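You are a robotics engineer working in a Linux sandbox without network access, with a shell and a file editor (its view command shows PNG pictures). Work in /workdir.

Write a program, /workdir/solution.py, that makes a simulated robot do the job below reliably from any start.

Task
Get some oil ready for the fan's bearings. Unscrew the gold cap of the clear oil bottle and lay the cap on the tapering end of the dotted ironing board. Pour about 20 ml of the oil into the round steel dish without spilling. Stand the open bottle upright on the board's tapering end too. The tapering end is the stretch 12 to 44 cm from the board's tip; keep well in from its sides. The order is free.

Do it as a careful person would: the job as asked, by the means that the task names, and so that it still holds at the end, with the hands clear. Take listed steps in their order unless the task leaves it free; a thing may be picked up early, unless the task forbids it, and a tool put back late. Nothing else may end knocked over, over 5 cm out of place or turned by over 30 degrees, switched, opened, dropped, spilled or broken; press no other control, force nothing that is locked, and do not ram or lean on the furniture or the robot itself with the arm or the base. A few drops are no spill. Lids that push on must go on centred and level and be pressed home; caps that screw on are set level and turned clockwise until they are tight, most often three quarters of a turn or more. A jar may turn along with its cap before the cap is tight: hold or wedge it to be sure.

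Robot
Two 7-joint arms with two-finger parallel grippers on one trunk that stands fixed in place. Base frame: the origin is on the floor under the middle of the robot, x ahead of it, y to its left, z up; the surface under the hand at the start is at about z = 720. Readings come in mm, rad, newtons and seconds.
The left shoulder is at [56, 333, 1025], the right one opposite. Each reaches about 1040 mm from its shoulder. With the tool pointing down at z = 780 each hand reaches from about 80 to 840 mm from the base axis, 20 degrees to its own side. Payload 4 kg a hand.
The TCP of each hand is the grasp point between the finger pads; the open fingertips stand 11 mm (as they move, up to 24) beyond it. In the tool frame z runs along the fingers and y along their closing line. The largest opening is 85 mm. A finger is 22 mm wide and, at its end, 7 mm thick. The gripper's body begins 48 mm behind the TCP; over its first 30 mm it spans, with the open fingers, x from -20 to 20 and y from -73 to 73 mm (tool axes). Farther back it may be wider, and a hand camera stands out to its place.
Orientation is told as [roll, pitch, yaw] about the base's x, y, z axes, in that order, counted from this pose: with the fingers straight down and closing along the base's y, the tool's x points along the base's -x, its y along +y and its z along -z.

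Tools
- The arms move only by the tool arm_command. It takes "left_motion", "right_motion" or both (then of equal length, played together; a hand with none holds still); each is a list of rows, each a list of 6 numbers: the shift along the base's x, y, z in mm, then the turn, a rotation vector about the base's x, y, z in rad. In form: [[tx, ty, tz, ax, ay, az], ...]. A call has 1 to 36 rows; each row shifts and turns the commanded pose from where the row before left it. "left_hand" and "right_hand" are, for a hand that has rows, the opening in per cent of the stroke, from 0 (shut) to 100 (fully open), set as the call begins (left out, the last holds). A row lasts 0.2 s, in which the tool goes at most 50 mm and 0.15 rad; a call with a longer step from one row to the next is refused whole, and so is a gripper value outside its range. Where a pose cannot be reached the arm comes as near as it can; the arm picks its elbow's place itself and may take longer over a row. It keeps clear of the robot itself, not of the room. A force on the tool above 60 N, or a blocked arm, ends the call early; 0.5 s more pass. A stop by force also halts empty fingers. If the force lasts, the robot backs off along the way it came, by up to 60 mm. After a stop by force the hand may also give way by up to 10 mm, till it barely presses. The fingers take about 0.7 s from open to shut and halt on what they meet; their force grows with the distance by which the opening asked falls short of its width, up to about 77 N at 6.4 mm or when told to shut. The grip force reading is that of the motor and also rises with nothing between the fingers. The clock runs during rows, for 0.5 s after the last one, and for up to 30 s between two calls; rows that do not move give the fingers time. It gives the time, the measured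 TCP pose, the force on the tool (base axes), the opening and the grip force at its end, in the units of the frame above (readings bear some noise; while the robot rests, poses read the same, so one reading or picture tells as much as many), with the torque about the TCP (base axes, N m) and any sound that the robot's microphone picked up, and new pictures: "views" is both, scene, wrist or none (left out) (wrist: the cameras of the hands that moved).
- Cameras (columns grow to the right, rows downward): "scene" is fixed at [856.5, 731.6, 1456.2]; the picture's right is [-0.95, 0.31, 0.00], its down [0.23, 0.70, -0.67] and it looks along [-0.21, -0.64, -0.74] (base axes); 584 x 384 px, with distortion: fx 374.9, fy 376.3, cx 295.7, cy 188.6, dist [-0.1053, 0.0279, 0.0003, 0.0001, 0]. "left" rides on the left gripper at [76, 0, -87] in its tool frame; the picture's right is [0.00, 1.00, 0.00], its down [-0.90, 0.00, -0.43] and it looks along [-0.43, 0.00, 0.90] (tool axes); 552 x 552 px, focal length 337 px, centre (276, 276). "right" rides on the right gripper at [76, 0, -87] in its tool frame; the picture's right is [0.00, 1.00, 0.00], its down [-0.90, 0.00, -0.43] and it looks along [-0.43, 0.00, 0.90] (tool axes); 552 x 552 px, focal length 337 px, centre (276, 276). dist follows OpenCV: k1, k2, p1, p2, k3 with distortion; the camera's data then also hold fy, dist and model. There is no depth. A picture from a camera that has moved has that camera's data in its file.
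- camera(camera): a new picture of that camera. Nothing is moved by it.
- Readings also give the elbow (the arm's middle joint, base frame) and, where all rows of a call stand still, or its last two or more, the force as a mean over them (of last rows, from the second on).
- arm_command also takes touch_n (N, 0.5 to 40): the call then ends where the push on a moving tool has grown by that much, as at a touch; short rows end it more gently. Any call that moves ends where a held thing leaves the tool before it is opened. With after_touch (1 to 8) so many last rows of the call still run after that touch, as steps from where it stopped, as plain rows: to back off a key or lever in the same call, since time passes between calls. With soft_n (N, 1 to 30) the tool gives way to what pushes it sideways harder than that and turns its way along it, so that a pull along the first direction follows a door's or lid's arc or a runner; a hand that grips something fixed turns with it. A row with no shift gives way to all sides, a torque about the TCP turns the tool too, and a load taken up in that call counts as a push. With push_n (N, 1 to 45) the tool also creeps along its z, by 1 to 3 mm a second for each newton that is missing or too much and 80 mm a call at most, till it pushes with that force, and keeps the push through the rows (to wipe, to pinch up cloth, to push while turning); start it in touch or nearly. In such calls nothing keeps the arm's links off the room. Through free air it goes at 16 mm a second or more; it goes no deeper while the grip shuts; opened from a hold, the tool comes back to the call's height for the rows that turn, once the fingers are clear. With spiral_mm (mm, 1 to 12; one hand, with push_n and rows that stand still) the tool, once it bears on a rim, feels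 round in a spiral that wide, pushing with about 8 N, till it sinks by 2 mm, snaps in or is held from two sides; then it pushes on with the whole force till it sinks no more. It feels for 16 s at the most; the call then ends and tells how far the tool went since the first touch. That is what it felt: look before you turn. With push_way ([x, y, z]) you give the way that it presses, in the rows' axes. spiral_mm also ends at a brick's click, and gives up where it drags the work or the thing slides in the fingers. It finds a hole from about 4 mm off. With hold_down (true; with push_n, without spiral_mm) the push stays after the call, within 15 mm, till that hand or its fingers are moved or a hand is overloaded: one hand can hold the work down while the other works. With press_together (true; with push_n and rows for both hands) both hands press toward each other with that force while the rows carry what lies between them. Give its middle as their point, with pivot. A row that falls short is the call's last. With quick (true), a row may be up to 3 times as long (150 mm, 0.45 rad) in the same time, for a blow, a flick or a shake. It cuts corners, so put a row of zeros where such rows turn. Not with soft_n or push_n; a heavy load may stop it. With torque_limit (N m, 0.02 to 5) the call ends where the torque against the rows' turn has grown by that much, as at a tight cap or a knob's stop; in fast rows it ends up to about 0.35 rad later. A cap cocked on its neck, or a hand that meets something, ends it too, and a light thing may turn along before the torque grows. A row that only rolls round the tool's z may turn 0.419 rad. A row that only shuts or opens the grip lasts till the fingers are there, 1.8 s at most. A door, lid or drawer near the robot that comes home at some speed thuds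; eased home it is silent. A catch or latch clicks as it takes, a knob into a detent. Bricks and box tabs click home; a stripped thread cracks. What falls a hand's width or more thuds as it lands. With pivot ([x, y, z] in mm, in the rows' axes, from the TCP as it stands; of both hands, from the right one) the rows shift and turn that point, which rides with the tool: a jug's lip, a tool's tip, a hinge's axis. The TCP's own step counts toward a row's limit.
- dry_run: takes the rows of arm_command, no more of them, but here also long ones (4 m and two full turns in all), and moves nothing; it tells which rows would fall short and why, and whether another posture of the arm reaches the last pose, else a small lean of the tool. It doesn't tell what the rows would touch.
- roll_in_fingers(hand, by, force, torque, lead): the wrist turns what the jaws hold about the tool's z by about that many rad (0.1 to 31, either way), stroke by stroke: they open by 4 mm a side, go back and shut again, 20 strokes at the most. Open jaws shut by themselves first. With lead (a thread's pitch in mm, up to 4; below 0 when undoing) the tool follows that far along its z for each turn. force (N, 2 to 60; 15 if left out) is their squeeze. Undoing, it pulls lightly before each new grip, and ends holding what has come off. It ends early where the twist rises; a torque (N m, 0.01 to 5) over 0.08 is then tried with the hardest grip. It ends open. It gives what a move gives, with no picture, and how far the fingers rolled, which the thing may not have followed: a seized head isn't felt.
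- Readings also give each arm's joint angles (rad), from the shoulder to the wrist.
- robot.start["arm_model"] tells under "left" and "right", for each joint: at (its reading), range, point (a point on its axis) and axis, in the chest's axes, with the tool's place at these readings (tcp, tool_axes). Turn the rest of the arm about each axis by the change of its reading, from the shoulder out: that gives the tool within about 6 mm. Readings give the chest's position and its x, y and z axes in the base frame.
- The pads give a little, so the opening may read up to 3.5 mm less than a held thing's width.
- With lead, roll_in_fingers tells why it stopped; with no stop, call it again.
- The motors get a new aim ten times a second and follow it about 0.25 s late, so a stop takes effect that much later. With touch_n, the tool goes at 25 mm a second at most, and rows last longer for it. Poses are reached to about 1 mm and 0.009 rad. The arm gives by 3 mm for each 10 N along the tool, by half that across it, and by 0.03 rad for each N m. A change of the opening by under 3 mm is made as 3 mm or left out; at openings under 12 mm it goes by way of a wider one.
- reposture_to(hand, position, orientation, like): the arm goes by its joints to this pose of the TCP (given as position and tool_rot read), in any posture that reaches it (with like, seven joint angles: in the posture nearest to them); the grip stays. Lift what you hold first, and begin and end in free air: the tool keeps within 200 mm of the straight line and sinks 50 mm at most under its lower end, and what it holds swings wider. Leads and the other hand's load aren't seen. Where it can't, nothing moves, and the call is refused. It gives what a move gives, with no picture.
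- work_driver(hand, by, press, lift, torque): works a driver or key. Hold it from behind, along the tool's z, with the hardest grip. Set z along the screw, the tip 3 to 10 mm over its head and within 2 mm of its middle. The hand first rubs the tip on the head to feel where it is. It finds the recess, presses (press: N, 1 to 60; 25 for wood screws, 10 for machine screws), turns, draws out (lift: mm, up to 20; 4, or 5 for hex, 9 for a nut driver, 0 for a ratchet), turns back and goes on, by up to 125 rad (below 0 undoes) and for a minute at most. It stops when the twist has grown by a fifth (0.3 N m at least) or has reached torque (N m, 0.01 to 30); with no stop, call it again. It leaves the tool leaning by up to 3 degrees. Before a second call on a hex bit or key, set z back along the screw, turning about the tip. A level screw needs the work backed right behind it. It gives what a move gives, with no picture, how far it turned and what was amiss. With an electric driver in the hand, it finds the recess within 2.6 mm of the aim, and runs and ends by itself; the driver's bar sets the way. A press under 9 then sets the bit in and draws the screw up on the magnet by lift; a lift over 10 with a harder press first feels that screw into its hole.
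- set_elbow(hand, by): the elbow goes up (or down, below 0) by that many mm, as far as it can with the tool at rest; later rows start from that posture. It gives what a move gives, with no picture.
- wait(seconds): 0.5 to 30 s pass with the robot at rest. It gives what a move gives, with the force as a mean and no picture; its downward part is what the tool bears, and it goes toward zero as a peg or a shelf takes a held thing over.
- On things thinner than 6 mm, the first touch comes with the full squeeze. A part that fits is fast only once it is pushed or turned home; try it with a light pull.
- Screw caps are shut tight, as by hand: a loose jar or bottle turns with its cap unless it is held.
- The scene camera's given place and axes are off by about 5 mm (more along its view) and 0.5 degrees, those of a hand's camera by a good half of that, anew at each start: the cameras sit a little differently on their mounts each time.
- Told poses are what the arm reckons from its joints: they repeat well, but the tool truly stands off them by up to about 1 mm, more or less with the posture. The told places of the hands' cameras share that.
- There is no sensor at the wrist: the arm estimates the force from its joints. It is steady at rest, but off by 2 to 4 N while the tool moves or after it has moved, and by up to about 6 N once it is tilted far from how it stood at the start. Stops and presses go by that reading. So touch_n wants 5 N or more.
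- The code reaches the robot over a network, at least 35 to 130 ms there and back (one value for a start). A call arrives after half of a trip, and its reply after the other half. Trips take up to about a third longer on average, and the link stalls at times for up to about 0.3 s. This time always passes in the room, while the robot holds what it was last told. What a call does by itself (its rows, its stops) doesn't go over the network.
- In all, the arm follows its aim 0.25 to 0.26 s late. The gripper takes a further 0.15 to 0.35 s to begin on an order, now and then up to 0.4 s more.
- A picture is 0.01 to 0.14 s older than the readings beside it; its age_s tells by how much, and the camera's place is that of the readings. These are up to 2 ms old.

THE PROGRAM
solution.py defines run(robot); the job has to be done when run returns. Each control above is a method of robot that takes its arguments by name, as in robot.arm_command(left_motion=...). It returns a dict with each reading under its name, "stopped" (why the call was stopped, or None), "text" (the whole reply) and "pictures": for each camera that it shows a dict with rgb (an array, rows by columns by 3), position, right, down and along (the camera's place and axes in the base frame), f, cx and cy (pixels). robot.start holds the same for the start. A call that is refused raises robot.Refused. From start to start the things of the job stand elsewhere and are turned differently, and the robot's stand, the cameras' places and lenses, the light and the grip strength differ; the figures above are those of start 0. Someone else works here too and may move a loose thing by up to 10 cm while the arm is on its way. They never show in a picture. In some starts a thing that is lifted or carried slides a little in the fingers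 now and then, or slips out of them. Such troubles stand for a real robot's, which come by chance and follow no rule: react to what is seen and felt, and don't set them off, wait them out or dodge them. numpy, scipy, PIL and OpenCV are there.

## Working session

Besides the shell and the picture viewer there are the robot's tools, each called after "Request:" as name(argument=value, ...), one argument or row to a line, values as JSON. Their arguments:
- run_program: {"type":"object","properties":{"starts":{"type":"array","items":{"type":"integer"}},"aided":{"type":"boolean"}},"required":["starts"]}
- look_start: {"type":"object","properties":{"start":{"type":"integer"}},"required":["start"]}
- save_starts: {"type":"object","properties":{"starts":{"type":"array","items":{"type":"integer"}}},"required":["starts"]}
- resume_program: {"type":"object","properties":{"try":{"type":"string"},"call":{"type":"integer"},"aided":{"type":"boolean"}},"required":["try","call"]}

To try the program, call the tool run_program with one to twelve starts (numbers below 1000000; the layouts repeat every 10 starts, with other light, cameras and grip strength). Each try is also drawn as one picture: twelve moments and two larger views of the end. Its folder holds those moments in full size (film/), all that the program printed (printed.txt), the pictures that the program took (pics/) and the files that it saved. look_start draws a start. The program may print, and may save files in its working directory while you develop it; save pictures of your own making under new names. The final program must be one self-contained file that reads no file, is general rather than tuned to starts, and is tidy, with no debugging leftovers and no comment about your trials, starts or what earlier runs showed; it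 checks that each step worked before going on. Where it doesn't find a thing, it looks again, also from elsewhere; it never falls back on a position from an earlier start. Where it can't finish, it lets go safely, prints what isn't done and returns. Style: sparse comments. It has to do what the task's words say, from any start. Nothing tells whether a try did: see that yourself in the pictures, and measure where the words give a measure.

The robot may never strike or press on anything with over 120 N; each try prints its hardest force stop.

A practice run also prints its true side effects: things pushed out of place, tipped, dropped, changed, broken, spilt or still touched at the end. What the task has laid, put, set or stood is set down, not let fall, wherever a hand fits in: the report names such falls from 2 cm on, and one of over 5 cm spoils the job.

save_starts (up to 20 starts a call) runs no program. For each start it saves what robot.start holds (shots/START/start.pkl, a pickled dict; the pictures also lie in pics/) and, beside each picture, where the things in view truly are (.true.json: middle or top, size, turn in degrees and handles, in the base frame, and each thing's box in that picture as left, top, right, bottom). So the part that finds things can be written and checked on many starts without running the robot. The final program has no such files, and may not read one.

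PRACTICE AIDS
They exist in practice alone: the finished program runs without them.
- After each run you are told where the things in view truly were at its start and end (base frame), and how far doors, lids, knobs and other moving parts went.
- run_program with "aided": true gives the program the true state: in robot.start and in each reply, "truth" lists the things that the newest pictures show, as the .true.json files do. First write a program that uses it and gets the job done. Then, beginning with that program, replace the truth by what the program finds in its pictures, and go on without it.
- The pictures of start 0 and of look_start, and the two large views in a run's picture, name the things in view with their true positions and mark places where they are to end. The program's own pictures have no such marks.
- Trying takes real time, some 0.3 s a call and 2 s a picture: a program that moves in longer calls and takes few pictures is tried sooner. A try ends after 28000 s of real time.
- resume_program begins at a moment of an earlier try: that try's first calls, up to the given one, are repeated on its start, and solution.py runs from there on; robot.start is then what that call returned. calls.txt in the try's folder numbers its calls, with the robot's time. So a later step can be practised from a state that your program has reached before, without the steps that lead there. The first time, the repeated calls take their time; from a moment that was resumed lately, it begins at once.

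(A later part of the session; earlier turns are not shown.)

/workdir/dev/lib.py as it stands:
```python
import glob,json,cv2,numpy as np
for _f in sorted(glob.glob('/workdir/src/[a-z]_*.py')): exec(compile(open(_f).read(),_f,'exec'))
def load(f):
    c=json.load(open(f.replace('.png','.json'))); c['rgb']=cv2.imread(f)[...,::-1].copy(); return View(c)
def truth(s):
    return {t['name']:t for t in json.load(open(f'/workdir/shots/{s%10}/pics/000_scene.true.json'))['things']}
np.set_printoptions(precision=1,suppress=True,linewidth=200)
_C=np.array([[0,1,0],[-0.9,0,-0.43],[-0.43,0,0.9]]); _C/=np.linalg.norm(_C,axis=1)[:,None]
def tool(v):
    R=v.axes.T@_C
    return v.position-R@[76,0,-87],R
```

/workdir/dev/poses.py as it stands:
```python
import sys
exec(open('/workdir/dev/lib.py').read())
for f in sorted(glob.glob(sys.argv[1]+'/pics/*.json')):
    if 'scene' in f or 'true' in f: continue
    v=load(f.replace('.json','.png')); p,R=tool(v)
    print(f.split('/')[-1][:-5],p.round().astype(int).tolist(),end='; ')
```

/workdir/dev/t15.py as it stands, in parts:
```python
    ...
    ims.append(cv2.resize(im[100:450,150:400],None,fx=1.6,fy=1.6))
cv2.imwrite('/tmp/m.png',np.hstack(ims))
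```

Request:
run_program(
  starts=[80,81,82,83,84,85,86,87,88,89],
)

```text
start 80: the program ran to its end; ended at 228 s after 118 calls; force stops 0; side effects: none; picture: runs/023_start80/film.png
truly, at the start (base frame, mm): oil bottle middle [932.0, 9.0, 786.0], turned 148.0 degrees; ironing board nose top [845.0, 290.0, 720.0], turned -90.0 degrees; steel parts dish middle [908.0, 239.0, 733.0], turned -128.0 degrees; tilt neck middle [271.0, 517.0, 996.0], turned to 25.0 degrees (shut 0.0, open 25.0); fan motor middle [303.0, 541.0, 1073.0], turned to -0.0 degrees (shut -42.0, open 42.0); speed dial middle [313.0, 486.0, 861.0], turned to 0.0 degrees (shut 0.0, open 135.0); swing knob middle [353.0, 578.0, 1118.0], slid to 0.0 (shut 0.0, open 9.0)
truly, at the end (base frame, mm): oil bottle middle [853.0, 355.0, 786.0], turned 168.0 degrees; ironing board nose top [845.0, 290.0, 720.0], turned -90.0 degrees; steel parts dish middle [908.0, 239.0, 733.0], turned -128.0 degrees; cross-head screwdriver middle [782.0, 321.0, 733.0], turned 76.0 degrees; oil bottle cap middle [809.0, 171.0, 732.0], turned 35.0 degrees; cover screw middle [847.0, 133.0, 723.0], turned -80.0 degrees; cover screw middle [853.0, 122.0, 723.0], turned -73.0 degrees; grease tin lid middle [790.0, 95.0, 737.0], turned -90.0 degrees; grease tin middle [790.0, 95.0, 730.0], turned -90.0 degrees; cover screw middle [856.0, 111.0, 723.0], turned -65.0 degrees; fan propeller middle [889.0, -311.0, 756.0], turned -40.0 degrees; front guard middle [888.0, -295.0, 756.0], turned -90.0 degrees; rim ring middle [885.0, -290.0, 727.0], turned -90.0 degrees; pink rag middle [769.0, 26.0, 722.0], its own corners [[694.0, 15.0, 720.0], [745.0, -42.0, 721.0], [835.0, 40.0, 720.0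], [801.0, 91.0, 720.0]], 100% lying open
truly, parts that move: tilt neck turns from 0 (shut) to 25 (open) degrees: 25 at the start, 25 to 25 on the way, 25 at the end; fan motor turns from -42 (shut) to 42 (open) degrees: -0 at the start, -0 to -0 on the way, -0 at the end; speed dial turns from 0 (shut) to 135 (open) degrees: 0 at the start, 0 to 0 on the way, 0 at the end; swing knob slides from 0 (shut) to 9 (open) mm: 0 at the start, 0 to 0 on the way, 0 at the end; rim ring clip turns from 0 (shut) to 80 (open) degrees: 80 at the start, 80 to 80 on the way, 80 at the end; door bolt slides from 0 (shut) to 34 (open) mm: 0 at the start, 0 to 0 on the way, 0 at the end
Poured 22.1 ml

start 81: the program ran to its end; ended at 235 s after 123 calls; force stops 0; side effects: none; picture: runs/023_start81/film.png
truly, at the start (base frame, mm): oil bottle middle [1001.0, 38.0, 786.0], turned 32.0 degrees; ironing board nose top [845.0, 240.0, 720.0], turned -90.0 degrees; steel parts dish middle [918.0, 313.0, 733.0], turned -96.0 degrees; swing knob middle [353.0, 528.0, 1118.0], slid to 0.0 (shut 0.0, open 9.0); fan motor middle [303.0, 491.0, 1073.0], turned to -0.0 degrees (shut -42.0, open 42.0); motor cover middle [247.0, 449.0, 1106.0], turned -53.0 degrees; motor shaft middle [225.0, 432.0, 1119.0], turned to -0.0 degrees (shut 0.0, open 360.0); speed dial middle [313.0, 436.0, 861.0], turned to 0.0 degrees (shut 0.0, open 135.0); fan cord middle [357.0, 492.0, 749.0]; fan column middle [283.0, 475.0, 772.0], slid to -0.0 (shut -100.0, open 150.0); fan plug middle [308.0, 563.0, 761.0], turned -160.0 degrees
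truly, at the end (base frame, mm): oil bottle middle [854.0, 192.0, 786.0], turned 37.0 degrees; ironing board nose top [845.0, 240.0, 720.0], turned -90.0 degrees; steel parts dish middle [918.0, 313.0, 733.0], turned -96.0 degrees; cross-head screwdriver middle [782.0, 271.0, 733.0], turned 76.0 degrees; oil bottle cap middle [808.0, 118.0, 732.0], turned -86.0 degrees; grease tin lid middle [790.0, 45.0, 737.0], turned -90.0 degrees; cover screw middle [847.0, 83.0, 723.0], turned -80.0 degrees; grease tin middle [790.0, 45.0, 730.0], turned -90.0 degrees; cover screw middle [853.0, 72.0, 723.0], turned -73.0 degrees; cover screw middle [856.0, 61.0, 723.0], turned -65.0 degrees; pink rag middle [769.0, -24.0, 722.0], its own corners [[694.0, -35.0, 720.0], [745.0, -92.0, 721.0], [835.0, -10.0, 720.0], [801.0, 41.0, 720.0]], 100% lying open; small oil cup middle [520.0, -500.0, 734.0], turned -90.0 degrees; fan propeller middle [889.0, -361.0, 756.0], turned -40.0 degrees; front guard middle [888.0, -345.0, 756.0], turned -90.0 degrees; rim ring middle [885.0, -340.0, 727.0], turned -90.0 degrees
truly, parts that move: swing knob slides from 0 (shut) to 9 (open) mm: 0 at the start, 0 to 0 on the way, 0 at the end; fan motor turns from -42 (shut) to 42 (open) degrees: -0 at the start, -0 to -0 on the way, -0 at the end; motor shaft turns from 0 (shut) to 360 (open) degrees: -0 at the start, -0 to -0 on the way, -0 at the end; speed dial turns from 0 (shut) to 135 (open) degrees: 0 at the start, 0 to 0 on the way, 0 at the end; fan column slides from -100 (shut) to 150 (open) mm: -0 at the start, -0 to -0 on the way, -0 at the end; rim ring clip turns from 0 (shut) to 80 (open) degrees: 80 at the start, 80 to 80 on the way, 80 at the end; door bolt slides from 0 (shut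) to 34 (open) mm: 0 at the start, 0 to 0 on the way, 0 at the end
Poured 21.7 ml

start 82: the program ran to its end; ended at 238 s after 120 calls; force stops 0; side effects: none; picture: runs/023_start82/film.png
truly, at the start (base frame, mm): oil bottle middle [1003.0, 49.0, 786.0], turned 160.0 degrees; ironing board nose top [845.0, 240.0, 720.0], turned -90.0 degrees; steel parts dish middle [919.0, 191.0, 733.0], turned -22.0 degrees; fan motor middle [303.0, 491.0, 1073.0], turned to -0.0 degrees (shut -42.0, open 42.0); speed dial middle [313.0, 436.0, 861.0], turned to 0.0 degrees (shut 0.0, open 135.0); fan cord middle [357.0, 492.0, 749.0]; fan column middle [284.0, 475.0, 772.0], slid to -0.0 (shut -100.0, open 150.0); cross-head screwdriver middle [782.0, 271.0, 733.0], turned 76.0 degrees; fan plug middle [308.0, 563.0, 761.0], turned -160.0 degrees
truly, at the end (base frame, mm): oil bottle middle [856.0, 303.0, 786.0], turned 174.0 degrees; ironing board nose top [845.0, 240.0, 720.0], turned -90.0 degrees; steel parts dish middle [919.0, 191.0, 733.0], turned -22.0 degrees; cross-head screwdriver middle [782.0, 271.0, 733.0], turned 76.0 degrees; oil bottle cap middle [808.0, 123.0, 732.0], turned 38.0 degrees; cover screw middle [847.0, 83.0, 723.0], turned -80.0 degrees; cover screw middle [853.0, 72.0, 723.0], turned -73.0 degrees; grease tin lid middle [790.0, 45.0, 737.0], turned -90.0 degrees; grease tin middle [790.0, 45.0, 730.0], turned -90.0 degrees; cover screw middle [856.0, 61.0, 723.0], turned -65.0 degrees; small oil cup middle [520.0, -500.0, 734.0], turned -90.0 degrees; fan propeller middle [889.0, -361.0, 756.0], turned -40.0 degrees; pink rag middle [769.0, -24.0, 722.0], its own corners [[694.0, -35.0, 720.0], [745.0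, -92.0, 721.0], [835.0, -10.0, 720.0], [801.0, 41.0, 720.0]], 100% lying open; front guard middle [888.0, -345.0, 756.0], turned -90.0 degrees; rim ring middle [885.0, -340.0, 727.0], turned -90.0 degrees
truly, parts that move: fan motor turns from -42 (shut) to 42 (open) degrees: -0 at the start, -0 to -0 on the way, -0 at the end; speed dial turns from 0 (shut) to 135 (open) degrees: 0 at the start, 0 to 0 on the way, 0 at the end; fan column slides from -100 (shut) to 150 (open) mm: -0 at the start, -0 to -0 on the way, -0 at the end; rim ring clip turns from 0 (shut) to 80 (open) degrees: 80 at the start, 80 to 80 on the way, 80 at the end; door bolt slides from 0 (shut) to 34 (open) mm: 0 at the start, 0 to 0 on the way, 0 at the end
Poured 21.7 ml

start 83: the program ran to its end; ended at 234 s after 118 calls; force stops 0; side effects: none; picture: runs/023_start83/film.png
truly, at the start (base frame, mm): oil bottle middle [682.0, 112.0, 786.0], turned 139.0 degrees; ironing board nose top [845.0, 240.0, 720.0], turned -90.0 degrees; steel parts dish middle [932.0, 220.0, 733.0], turned 115.0 degrees; fan motor middle [303.0, 491.0, 1073.0], turned to -0.0 degrees (shut -42.0, open 42.0); tilt neck middle [271.0, 467.0, 996.0], turned to 25.0 degrees (shut 0.0, open 25.0); motor cover middle [247.0, 449.0, 1106.0], turned -53.0 degrees; speed dial middle [313.0, 436.0, 861.0], turned to 0.0 degrees (shut 0.0, open 135.0); motor shaft middle [225.0, 432.0, 1119.0], turned to -0.0 degrees (shut 0.0, open 360.0); oil bottle cap middle [682.0, 112.0, 844.0], turned 140.0 degrees; fan cord middle [357.0, 492.0, 749.0]; fan column middle [283.0, 475.0, 772.0], slid to -0.0 (shut -100.0, open 150.0); pink rag middle [769.0, -24.0, 722.0], its own corners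 [[694.0, -35.0, 720.0], [745.0, -92.0, 721.0], [835.0, -10.0, 720.0], [801.0, 41.0, 720.0]], 100% lying open; fan plug middle [308.0, 563.0, 761.0], turned -160.0 degrees; grease tin lid middle [790.0, 45.0, 737.0], turned -90.0 degrees; grease tin middle [790.0, 45.0, 730.0], turned -90.0 degrees; rim ring clip middle [644.0, -466.0, 727.0], turned to 80.0 degrees (shut 0.0, open 80.0)
truly, at the end (base frame, mm): oil bottle middle [854.0, 305.0, 786.0], turned 133.0 degrees; ironing board nose top [845.0, 240.0, 720.0], turned -90.0 degrees; steel parts dish middle [932.0, 220.0, 733.0], turned 115.0 degrees; cross-head screwdriver middle [782.0, 271.0, 733.0], turned 76.0 degrees; oil bottle cap middle [806.0, 121.0, 732.0], turned 3.0 degrees; cover screw middle [847.0, 83.0, 723.0], turned -80.0 degrees; cover screw middle [853.0, 72.0, 723.0], turned -73.0 degrees; grease tin lid middle [790.0, 45.0, 737.0], turned -90.0 degrees; grease tin middle [790.0, 45.0, 730.0], turned -90.0 degrees; cover screw middle [856.0, 61.0, 723.0], turned -65.0 degrees; fan propeller middle [889.0, -361.0, 756.0], turned -40.0 degrees; pink rag middle [769.0, -24.0, 722.0], its own corners [[694.0, -35.0, 720.0], [745.0, -92.0, 721.0], [835.0, -10.0, 720.0], [801.0, 41.0, 720.0]], 100% lying open; front guard middle [888.0, -345.0, 756.0], turned -90.0 degrees; rim ring middle [885.0, -340.0, 727.0], turned -90.0 degrees
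truly, parts that move: fan motor turns from -42 (shut) to 42 (open) degrees: -0 at the start, -0 to -0 on the way, -0 at the end; tilt neck turns from 0 (shut) to 25 (open) degrees: 25 at the start, 25 to 25 on the way, 25 at the end; speed dial turns from 0 (shut) to 135 (open) degrees: 0 at the start, 0 to 0 on the way, 0 at the end; motor shaft turns from 0 (shut) to 360 (open) degrees: -0 at the start, -0 to -0 on the way, -0 at the end; fan column slides from -100 (shut) to 150 (open) mm: -0 at the start, -0 to -0 on the way, -0 at the end; rim ring clip turns from 0 (shut) to 80 (open) degrees: 80 at the start, 80 to 80 on the way, 80 at the end; door bolt slides from 0 (shut) to 34 (open) mm: 0 at the start, 0 to 0 on the way, 0 at the end
Poured 20.9 ml

start 84: the program ran to its end; ended at 234 s after 120 calls; force stops 0; side effects: none; picture: runs/023_start84/film.png
truly, at the start (base frame, mm): oil bottle middle [777.0, 168.0, 786.0], turned -129.0 degrees; ironing board nose top [845.0, 290.0, 720.0], turned -90.0 degrees; steel parts dish middle [900.0, 355.0, 733.0], turned 76.0 degrees; fan motor middle [303.0, 541.0, 1073.0], turned to -0.0 degrees (shut -42.0, open 42.0); swing knob middle [353.0, 578.0, 1118.0], slid to 0.0 (shut 0.0, open 9.0); motor cover middle [247.0, 499.0, 1106.0], turned -53.0 degrees; speed dial middle [313.0, 486.0, 861.0], turned to 0.0 degrees (shut 0.0, open 135.0); fan cord middle [357.0, 542.0, 749.0]; fan column middle [284.0, 525.0, 772.0], slid to -0.0 (shut -100.0, open 150.0); fan plug middle [308.0, 613.0, 761.0], turned -160.0 degrees
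truly, at the end (base frame, mm): oil bottle middle [854.0, 242.0, 786.0], turned -112.0 degrees; ironing board nose top [845.0, 290.0, 720.0], turned -90.0 degrees; steel parts dish middle [900.0, 355.0, 733.0], turned 76.0 degrees; cross-head screwdriver middle [782.0, 321.0, 733.0], turned 76.0 degrees; oil bottle cap middle [807.0, 170.0, 732.0], turned 112.0 degrees; grease tin lid middle [790.0, 95.0, 737.0], turned -90.0 degrees; cover screw middle [847.0, 133.0, 723.0], turned -80.0 degrees; grease tin middle [790.0, 95.0, 730.0], turned -90.0 degrees; cover screw middle [853.0, 122.0, 723.0], turned -73.0 degrees; cover screw middle [856.0, 111.0, 723.0], turned -65.0 degrees; rim ring clip middle [644.0, -416.0, 727.0], turned to 80.0 degrees (shut 0.0, open 80.0); pink rag middle [769.0, 26.0, 722.0], its own corners [[694.0, 15.0, 720.0], [745.0, -42.0, 721.0], [835.0, 40.0, 720.0], [801.0, 91.0, 720.0]], 100% lying open; small oil cup middle [520.0, -450.0, 734.0], turned -90.0 degrees; fan propeller middle [889.0, -311.0, 756.0], turned -40.0 degrees; front guard middle [888.0, -295.0, 756.0], turned -90.0 degrees; rim ring middle [885.0, -290.0, 727.0], turned -90.0 degrees
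truly, parts that move: fan motor turns from -42 (shut) to 42 (open) degrees: -0 at the start, -0 to -0 on the way, -0 at the end; swing knob slides from 0 (shut) to 9 (open) mm: 0 at the start, 0 to 0 on the way, 0 at the end; speed dial turns from 0 (shut) to 135 (open) degrees: 0 at the start, 0 to 0 on the way, 0 at the end; fan column slides from -100 (shut) to 150 (open) mm: -0 at the start, -0 to -0 on the way, -0 at the end; rim ring clip turns from 0 (shut) to 80 (open) degrees: 80 at the start, 80 to 80 on the way, 80 at the end; door bolt slides from 0 (shut) to 34 (open) mm: 0 at the start, 0 to 0 on the way, 0 at the end
Poured 21.3 ml

start 85: the program ran to its end; ended at 232 s after 122 calls; force stops 0; side effects: none; picture: runs/023_start85/film.png
truly, at the start (base frame, mm): oil bottle middle [1001.0, 44.0, 786.0], turned -96.0 degrees; ironing board nose top [845.0, 240.0, 720.0], turned -90.0 degrees; steel parts dish middle [909.0, 286.0, 733.0], turned -18.0 degrees; fan motor middle [303.0, 491.0, 1073.0], turned to -0.0 degrees (shut -42.0, open 42.0); tilt neck middle [271.0, 467.0, 996.0], turned to 25.0 degrees (shut 0.0, open 25.0); speed dial middle [313.0, 436.0, 861.0], turned to 0.0 degrees (shut 0.0, open 135.0); motor cover middle [247.0, 449.0, 1106.0], turned -53.0 degrees; swing knob middle [353.0, 528.0, 1118.0], slid to 0.0 (shut 0.0, open 9.0); fan cord middle [357.0, 492.0, 749.0]; fan column middle [283.0, 475.0, 772.0], slid to -0.0 (shut -100.0, open 150.0); cross-head screwdriver middle [782.0, 271.0, 733.0], turned 76.0 degrees
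truly, at the end (base frame, mm): oil bottle middle [866.0, 177.0, 786.0], turned -88.0 degrees; ironing board nose top [845.0, 240.0, 720.0], turned -90.0 degrees; steel parts dish middle [909.0, 286.0, 733.0], turned -18.0 degrees; cross-head screwdriver middle [782.0, 271.0, 733.0], turned 76.0 degrees; oil bottle cap middle [806.0, 120.0, 732.0], turned 147.0 degrees; grease tin lid middle [790.0, 45.0, 737.0], turned -90.0 degrees; cover screw middle [847.0, 83.0, 723.0], turned -80.0 degrees; grease tin middle [790.0, 45.0, 730.0], turned -90.0 degrees; cover screw middle [853.0, 72.0, 723.0], turned -73.0 degrees; cover screw middle [856.0, 61.0, 723.0], turned -65.0 degrees; pink rag middle [769.0, -24.0, 722.0], its own corners [[694.0, -35.0, 720.0], [745.0, -92.0, 721.0], [835.0, -10.0, 720.0], [801.0, 41.0, 720.0]], 100% lying open; small oil cup middle [520.0, -500.0, 734.0], turned -90.0 degrees; fan propeller middle [889.0, -361.0, 756.0], turned -40.0 degrees; front guard middle [888.0, -345.0, 756.0], turned -90.0 degrees; rim ring middle [885.0, -340.0, 727.0], turned -90.0 degrees; toy lizard middle [1228.0, 176.0, 902.0], turned -76.0 degrees
truly, parts that move: fan motor turns from -42 (shut) to 42 (open) degrees: -0 at the start, -0 to -0 on the way, -0 at the end; tilt neck turns from 0 (shut) to 25 (open) degrees: 25 at the start, 25 to 25 on the way, 25 at the end; speed dial turns from 0 (shut) to 135 (open) degrees: 0 at the start, 0 to 0 on the way, 0 at the end; swing knob slides from 0 (shut) to 9 (open) mm: 0 at the start, 0 to 0 on the way, 0 at the end; fan column slides from -100 (shut) to 150 (open) mm: -0 at the start, -0 to -0 on the way, -0 at the end; rim ring clip turns from 0 (shut) to 80 (open) degrees: 80 at the start, 80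 to 80 on the way, 80 at the end; door bolt slides from 0 (shut) to 34 (open) mm: 0 at the start, 0 to 0 on the way, 0 at the end
Poured 21.1 ml

start 86: the program ran to its end; ended at 248 s after 126 calls; force stops 0; side effects: none; picture: runs/023_start86/film.png
truly, at the start (base frame, mm): oil bottle middle [873.0, 1.0, 786.0], turned -17.0 degrees; ironing board nose top [845.0, 240.0, 720.0], turned -90.0 degrees; steel parts dish middle [935.0, 146.0, 733.0], turned 113.0 degrees; speed dial middle [313.0, 436.0, 861.0], turned to 0.0 degrees (shut 0.0, open 135.0); tilt neck middle [271.0, 467.0, 996.0], turned to 25.0 degrees (shut 0.0, open 25.0); fan motor middle [303.0, 491.0, 1073.0], turned to -0.0 degrees (shut -42.0, open 42.0); motor cover middle [247.0, 449.0, 1106.0], turned -53.0 degrees; fan cord middle [357.0, 492.0, 749.0]; pink rag middle [769.0, -24.0, 722.0], its own corners [[694.0, -35.0, 720.0], [745.0, -92.0, 721.0], [835.0, -10.0, 720.0], [801.0, 41.0, 720.0]], 100% lying open; fan column middle [283.0, 475.0, 772.0], slid to -0.0 (shut -100.0, open 150.0); cross-head screwdriver middle [782.0, 271.0, 733.0], turned 76.0 degrees; oil bottle cap middle [873.0, 1.0, 844.0], turned -17.0 degrees; grease tin lid middle [790.0, 45.0, 737.0], turned -90.0 degrees; grease tin middle [790.0, 45.0, 730.0], turned -90.0 degrees
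truly, at the end (base frame, mm): oil bottle middle [856.0, 242.0, 786.0], turned 9.0 degrees; ironing board nose top [845.0, 240.0, 720.0], turned -90.0 degrees; steel parts dish middle [935.0, 146.0, 733.0], turned 113.0 degrees; cross-head screwdriver middle [782.0, 271.0, 733.0], turned 76.0 degrees; oil bottle cap middle [802.0, 117.0, 732.0], turned -123.0 degrees; cover screw middle [847.0, 83.0, 723.0], turned -80.0 degrees; grease tin lid middle [790.0, 45.0, 737.0], turned -90.0 degrees; cover screw middle [853.0, 72.0, 723.0], turned -73.0 degrees; grease tin middle [790.0, 45.0, 730.0], turned -90.0 degrees; cover screw middle [856.0, 61.0, 723.0], turned -65.0 degrees; pink rag middle [769.0, -24.0, 722.0], its own corners [[694.0, -35.0, 720.0], [745.0, -92.0, 721.0], [835.0, -10.0, 720.0], [801.0, 41.0, 720.0]], 100% lying open; small oil cup middle [520.0, -500.0, 734.0], turned -90.0 degrees; fan propeller middle [889.0, -361.0, 756.0], turned -40.0 degrees; front guard middle [888.0, -345.0, 756.0], turned -90.0 degrees; rim ring middle [885.0, -340.0, 727.0], turned -90.0 degrees
truly, parts that move: speed dial turns from 0 (shut) to 135 (open) degrees: 0 at the start, 0 to 0 on the way, 0 at the end; tilt neck turns from 0 (shut) to 25 (open) degrees: 25 at the start, 25 to 25 on the way, 25 at the end; fan motor turns from -42 (shut) to 42 (open) degrees: -0 at the start, -0 to -0 on the way, -0 at the end; fan column slides from -100 (shut) to 150 (open) mm: -0 at the start, -0 to -0 on the way, -0 at the end; rim ring clip turns from 0 (shut) to 80 (open) degrees: 80 at the start, 80 to 80 on the way, 80 at the end; door bolt slides from 0 (shut) to 34 (open) mm: 0 at the start, 0 to 0 on the way, 0 at the end
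Poured 21.0 ml

start 87: the program ran to its end; ended at 238 s after 121 calls; force stops 0; side effects: none; picture: runs/023_start87/film.png
truly, at the start (base frame, mm): oil bottle middle [723.0, 127.0, 786.0], turned 50.0 degrees; ironing board nose top [845.0, 240.0, 720.0], turned -90.0 degrees; steel parts dish middle [914.0, 293.0, 733.0], turned 122.0 degrees; speed dial middle [313.0, 436.0, 861.0], turned to 0.0 degrees (shut 0.0, open 135.0); fan motor middle [303.0, 491.0, 1073.0], turned to -0.0 degrees (shut -42.0, open 42.0); swing knob middle [353.0, 528.0, 1118.0], slid to 0.0 (shut 0.0, open 9.0); tilt neck middle [271.0, 467.0, 996.0], turned to 25.0 degrees (shut 0.0, open 25.0); motor cover middle [247.0, 449.0, 1106.0], turned -53.0 degrees; fan cord middle [357.0, 492.0, 749.0]; motor shaft middle [225.0, 432.0, 1119.0], turned to -0.0 degrees (shut 0.0, open 360.0); fan column middle [284.0, 475.0, 772.0], slid to -0.0 (shut -100.0, open 150.0); fan plug middle [308.0, 563.0, 761.0], turned -160.0 degrees; oil bottle cap middle [723.0, 127.0, 844.0], turned 50.0 degrees; cross-head screwdriver middle [782.0, 271.0, 733.0], turned 76.0 degrees
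truly, at the end (base frame, mm): oil bottle middle [870.0, 183.0, 786.0], turned 36.0 degrees; ironing board nose top [845.0, 240.0, 720.0], turned -90.0 degrees; steel parts dish middle [914.0, 293.0, 733.0], turned 122.0 degrees; cross-head screwdriver middle [782.0, 271.0, 733.0], turned 76.0 degrees; oil bottle cap middle [814.0, 124.0, 732.0], turned -87.0 degrees; cover screw middle [847.0, 83.0, 723.0], turned -80.0 degrees; grease tin lid middle [790.0, 45.0, 737.0], turned -90.0 degrees; cover screw middle [853.0, 72.0, 723.0], turned -73.0 degrees; grease tin middle [790.0, 45.0, 730.0], turned -90.0 degrees; cover screw middle [856.0, 61.0, 723.0], turned -65.0 degrees; pink rag middle [769.0, -24.0, 722.0], its own corners [[694.0, -35.0, 720.0], [745.0, -92.0, 721.0], [835.0, -10.0, 720.0], [801.0, 41.0, 720.0]], 100% lying open; small oil cup middle [520.0, -500.0, 734.0], turned -90.0 degrees; fan propeller middle [889.0, -361.0, 756.0], turned -40.0 degrees; front guard middle [888.0, -345.0, 756.0], turned -90.0 degrees; rim ring middle [885.0, -340.0, 727.0], turned -90.0 degrees; toy lizard middle [1228.0, 176.0, 902.0], turned -76.0 degrees
truly, parts that move: speed dial turns from 0 (shut) to 135 (open) degrees: 0 at the start, 0 to 0 on the way, 0 at the end; fan motor turns from -42 (shut) to 42 (open) degrees: -0 at the start, -0 to -0 on the way, -0 at the end; swing knob slides from 0 (shut) to 9 (open) mm: 0 at the start, 0 to 0 on the way, 0 at the end; tilt neck turns from 0 (shut) to 25 (open) degrees: 25 at the start, 25 to 25 on the way, 25 at the end; motor shaft turns from 0 (shut) to 360 (open) degrees: -0 at the start, -0 to -0 on the way, -0 at the end; fan column slides from -100 (shut) to 150 (open) mm: -0 at the start, -0 to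 -0 on the way, -0 at the end; rim ring clip turns from 0 (shut) to 80 (open) degrees: 80 at the start, 80 to 80 on the way, 80 at the end; door bolt slides from 0 (shut) to 34 (open) mm: 0 at the start, 0 to 0 on the way, 0 at the end
Poured 20.9 ml

start 88: the program ran to its end; ended at 231 s after 120 calls; force stops 0; side effects: none; picture: runs/023_start88/film.png
truly, at the start (base frame, mm): oil bottle middle [699.0, 40.0, 786.0], turned 131.0 degrees; ironing board nose top [845.0, 190.0, 720.0], turned -90.0 degrees; steel parts dish middle [951.0, 87.0, 733.0], turned 28.0 degrees; fan motor middle [302.0, 441.0, 1073.0], turned to 2.1 degrees (shut -42.0, open 42.0); tilt neck middle [271.0, 417.0, 995.0], turned to 25.0 degrees (shut 0.0, open 25.0); motor cover middle [248.0, 398.0, 1106.0], turned -51.0 degrees; motor shaft middle [226.0, 380.0, 1119.0], turned to -9.3 degrees (shut 0.0, open 360.0); speed dial middle [313.0, 386.0, 861.0], turned to 0.0 degrees (shut 0.0, open 135.0); small oil cup middle [520.0, -550.0, 734.0], turned -90.0 degrees; rim ring clip middle [644.0, -516.0, 727.0], turned to 80.0 degrees (shut 0.0, open 80.0); fan cord middle [356.0, 444.0, 748.0]; fan column middle [283.0, 425.0, 772.0], slid to -0.6 (shut -100.0, open 150.0); oil bottle cap middle [699.0, 40.0, 844.0], turned 131.0 degrees; fan plug middle [307.0, 515.0, 761.0], turned -159.0 degrees; grease brush middle [484.0, -650.0, 724.0], turned -90.0 degrees
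truly, at the end (base frame, mm): oil bottle middle [853.0, 184.0, 786.0], turned 127.0 degrees; ironing board nose top [845.0, 190.0, 720.0], turned -90.0 degrees; steel parts dish middle [951.0, 87.0, 733.0], turned 28.0 degrees; cross-head screwdriver middle [782.0, 221.0, 733.0], turned 76.0 degrees; oil bottle cap middle [807.0, 70.0, 732.0], turned 2.0 degrees; cover screw middle [847.0, 33.0, 723.0], turned -80.0 degrees; grease tin lid middle [790.0, -5.0, 737.0], turned -90.0 degrees; cover screw middle [853.0, 22.0, 723.0], turned -73.0 degrees; grease tin middle [790.0, -5.0, 730.0], turned -90.0 degrees; cover screw middle [856.0, 11.0, 723.0], turned -65.0 degrees; pink rag middle [769.0, -74.0, 722.0], its own corners [[694.0, -85.0, 720.0], [745.0, -142.0, 721.0], [835.0, -60.0, 720.0], [801.0, -9.0, 720.0]], 100% lying open; fan propeller middle [889.0, -411.0, 756.0], turned -40.0 degrees; front guard middle [888.0, -395.0, 756.0], turned -90.0 degrees; rim ring middle [885.0, -390.0, 727.0], turned -90.0 degrees
truly, parts that move: fan motor turns from -42 (shut) to 42 (open) degrees: 2.1 at the start, 2.1 to 2.1 on the way, 2.1 at the end; tilt neck turns from 0 (shut) to 25 (open) degrees: 25 at the start, 25 to 25 on the way, 25 at the end; motor shaft turns from 0 (shut) to 360 (open) degrees: -9.3 at the start, -9.3 to -9.3 on the way, -9.3 at the end; speed dial turns from 0 (shut) to 135 (open) degrees: 0 at the start, 0 to 0 on the way, 0 at the end; rim ring clip turns from 0 (shut) to 80 (open) degrees: 80 at the start, 80 to 80 on the way, 80 at the end; fan column slides from -100 (shut) to 150 (open) mm: -0.6 at the start, -0.6 to -0.6 on the way, -0.6 at the end; door bolt slides from 0 (shut) to 34 (open) mm: 0 at the start, 0 to 0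 on the way, 0 at the end
Poured 19.5 ml

start 89: the program ran to its end; ended at 247 s after 135 calls; force stops 0; side effects: none; picture: runs/023_start89/film.png
truly, at the start (base frame, mm): oil bottle middle [919.0, 6.0, 786.0], turned -13.0 degrees; ironing board nose top [845.0, 240.0, 720.0], turned -90.0 degrees; steel parts dish middle [938.0, 161.0, 733.0], turned -138.0 degrees; fan motor middle [303.0, 491.0, 1073.0], turned to -0.0 degrees (shut -42.0, open 42.0); speed dial middle [313.0, 436.0, 861.0], turned to 0.0 degrees (shut 0.0, open 135.0); tilt neck middle [271.0, 467.0, 996.0], turned to 25.0 degrees (shut 0.0, open 25.0); motor cover middle [247.0, 449.0, 1106.0], turned -53.0 degrees; pink rag middle [769.0, -24.0, 722.0], its own corners [[694.0, -35.0, 720.0], [745.0, -92.0, 721.0], [835.0, -10.0, 720.0], [801.0, 41.0, 720.0]], 100% lying open; cross-head screwdriver middle [782.0, 271.0, 733.0], turned 76.0 degrees; grease tin lid middle [790.0, 45.0, 737.0], turned -90.0 degrees; grease tin middle [790.0, 45.0, 730.0], turned -90.0 degrees; fan cord middle [357.0, 492.0, 749.0]; fan column middle [284.0, 475.0, 772.0], slid to -0.0 (shut -100.0, open 150.0); rim ring clip middle [644.0, -466.0, 727.0], turned to 80.0 degrees (shut 0.0, open 80.0); small oil cup middle [520.0, -500.0, 734.0], turned -90.0 degrees; oil bottle cap middle [919.0, 6.0, 844.0], turned -13.0 degrees
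truly, at the end (base frame, mm): oil bottle middle [859.0, 251.0, 786.0], turned 9.0 degrees; ironing board nose top [845.0, 240.0, 720.0], turned -90.0 degrees; steel parts dish middle [938.0, 161.0, 733.0], turned -138.0 degrees; cross-head screwdriver middle [782.0, 271.0, 733.0], turned 76.0 degrees; oil bottle cap middle [806.0, 121.0, 732.0], turned -123.0 degrees; cover screw middle [847.0, 83.0, 723.0], turned -80.0 degrees; grease tin lid middle [790.0, 45.0, 737.0], turned -90.0 degrees; cover screw middle [853.0, 72.0, 723.0], turned -73.0 degrees; grease tin middle [790.0, 45.0, 730.0], turned -90.0 degrees; cover screw middle [856.0, 61.0, 723.0], turned -65.0 degrees; pink rag middle [769.0, -24.0, 722.0], its own corners [[694.0, -35.0, 720.0], [745.0, -92.0, 721.0], [835.0, -10.0, 720.0], [801.0, 41.0, 720.0]], 100% lying open; small oil cup middle [520.0, -500.0, 734.0], turned -90.0 degrees; fan propeller middle [889.0, -361.0, 756.0], turned -40.0 degrees; front guard middle [888.0, -345.0, 756.0], turned -90.0 degrees; rim ring middle [885.0, -340.0, 727.0], turned -90.0 degrees
truly, parts that move: fan motor turns from -42 (shut) to 42 (open) degrees: -0 at the start, -0 to -0 on the way, -0 at the end; speed dial turns from 0 (shut) to 135 (open) degrees: 0 at the start, 0 to 0 on the way, 0 at the end; tilt neck turns from 0 (shut) to 25 (open) degrees: 25 at the start, 25 to 25 on the way, 25 at the end; fan column slides from -100 (shut) to 150 (open) mm: -0 at the start, -0 to -0 on the way, -0 at the end; rim ring clip turns from 0 (shut) to 80 (open) degrees: 80 at the start, 80 to 80 on the way, 80 at the end; door bolt slides from 0 (shut) to 34 (open) mm: 0 at the start, 0 to 0 on the way, 0 at the end
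Poured 18.0 ml
```

```bash
cd /workdir; python dev/poses.py runs/023_start89; echo; python dev/poses.py runs/023_start86; python - <<'EOF'
import cv2,numpy as np
ims=[]
for s in range(80,90):
    im=cv2.imread(f'/workdir/runs/023_start{s}/film.png')
    import glob
    f=sorted(glob.glob(f'/workdir/runs/023_start{s}/film/*.png'))[-1]
    im=cv2.imread(f); h,w=im.shape[:2]
    c=cv2.resize(im[int(h*.33):int(h*.95),int(w*.25):int(w*.7)],(256,232),interpolation=cv2.INTER_CUBIC)
    cv2.putText(c,str(s),(4,16),0,0.6,(0,255,255),2); ims.append(c)
cv2.imwrite('/tmp/m.png',np.vstack([np.hstack(ims[:5]),np.hstack(ims[5:])]))
EOF
```

```text
000_left [498, 217, 1046]; 000_right [524, -143, 1001]; 008_left [601, 289, 1088]; 011_left [600, 49, 1086]; 014_left [791, 119, 981]; 017_left [838, 37, 931]; 019_left [838, 37, 871]; 022_left [843, 35, 806]; 024_left [866, 25, 800]; 027_left [888, 19, 795]; 029_left [915, 7, 789]; 031_left [915, 7, 789]; 034_left [915, 7, 834]; 036_left [800, -52, 835]; 039_left [685, -110, 834]; 043_left [686, -110, 790]; 046_right [689, -111, 889]; 049_right [688, -112, 889]; 051_right [689, -111, 889]; 061_left [686, -110, 790]; 070_left [686, -110, 790]; 072_left [686, -110, 835]; 074_left [717, 31, 834]; 077_left [749, 173, 835]; 079_left [781, 315, 834]; 081_left [789, 314, 834]; 083_left [761, 314, 833]; 087_left [761, 314, 795]; 090_left [761, 314, 795]; 093_left [751, 313, 789]; 096_left [751, 314, 834]; 098_left [814, 455, 834]; 100_right [673, 116, 935]; 109_right [674, 114, 935]; 114_left [834, 353, 833]; 116_left [854, 252, 833]; 120_left [854, 252, 789]; 123_left [854, 252, 788]; 124_left [854, 252, 788]; 127_left [855, 251, 789]; 129_left [855, 252, 834]; 131_left [932, 148, 834]; 135_left [928, 87, 808]; 145_left [930, 151, 834]; 147_left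 [856, 251, 834]; 150_left [857, 251, 790]; 154_left [857, 251, 789]; 155_left [857, 251, 789]; 158_left [799, 257, 805]; 
000_left [488, 240, 1016]; 000_right [531, -115, 1025]; 008_left [601, 290, 1088]; 011_left [601, 50, 1087]; 014_left [791, 120, 981]; 017_left [792, 35, 931]; 020_left [795, 35, 871]; 022_left [797, 34, 806]; 024_left [823, 24, 801]; 027_left [845, 16, 796]; 029_left [871, 4, 789]; 031_left [871, 4, 789]; 034_left [871, 4, 834]; 036_left [776, -53, 834]; 039_left [681, -110, 834]; 043_left [682, -111, 789]; 046_left [682, -111, 789]; 050_left [680, -110, 789]; 054_right [686, -113, 890]; 057_right [685, -114, 889]; 059_right [684, -113, 890]; 069_left [680, -109, 789]; 078_left [680, -109, 789]; 080_left [680, -109, 834]; 082_left [712, 32, 834]; 085_left [745, 172, 834]; 087_left [778, 312, 834]; 089_left [811, 452, 833]; 092_right [669, 112, 935]; 100_right [669, 112, 936]; 105_left [832, 346, 834]; 107_left [852, 241, 837]; 111_left [853, 241, 791]; 114_left [853, 241, 791]; 115_left [853, 241, 791]; 118_left [851, 242, 789]; 120_left [851, 242, 834]; 123_left [926, 136, 834]; 126_left [924, 73, 808]; 136_left [931, 134, 836]; 138_left [856, 241, 836]; 142_left [857, 241, 792]; 145_left [857, 242, 792]; 146_left [857, 242, 792]; 149_left [800, 248, 809]; 
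```

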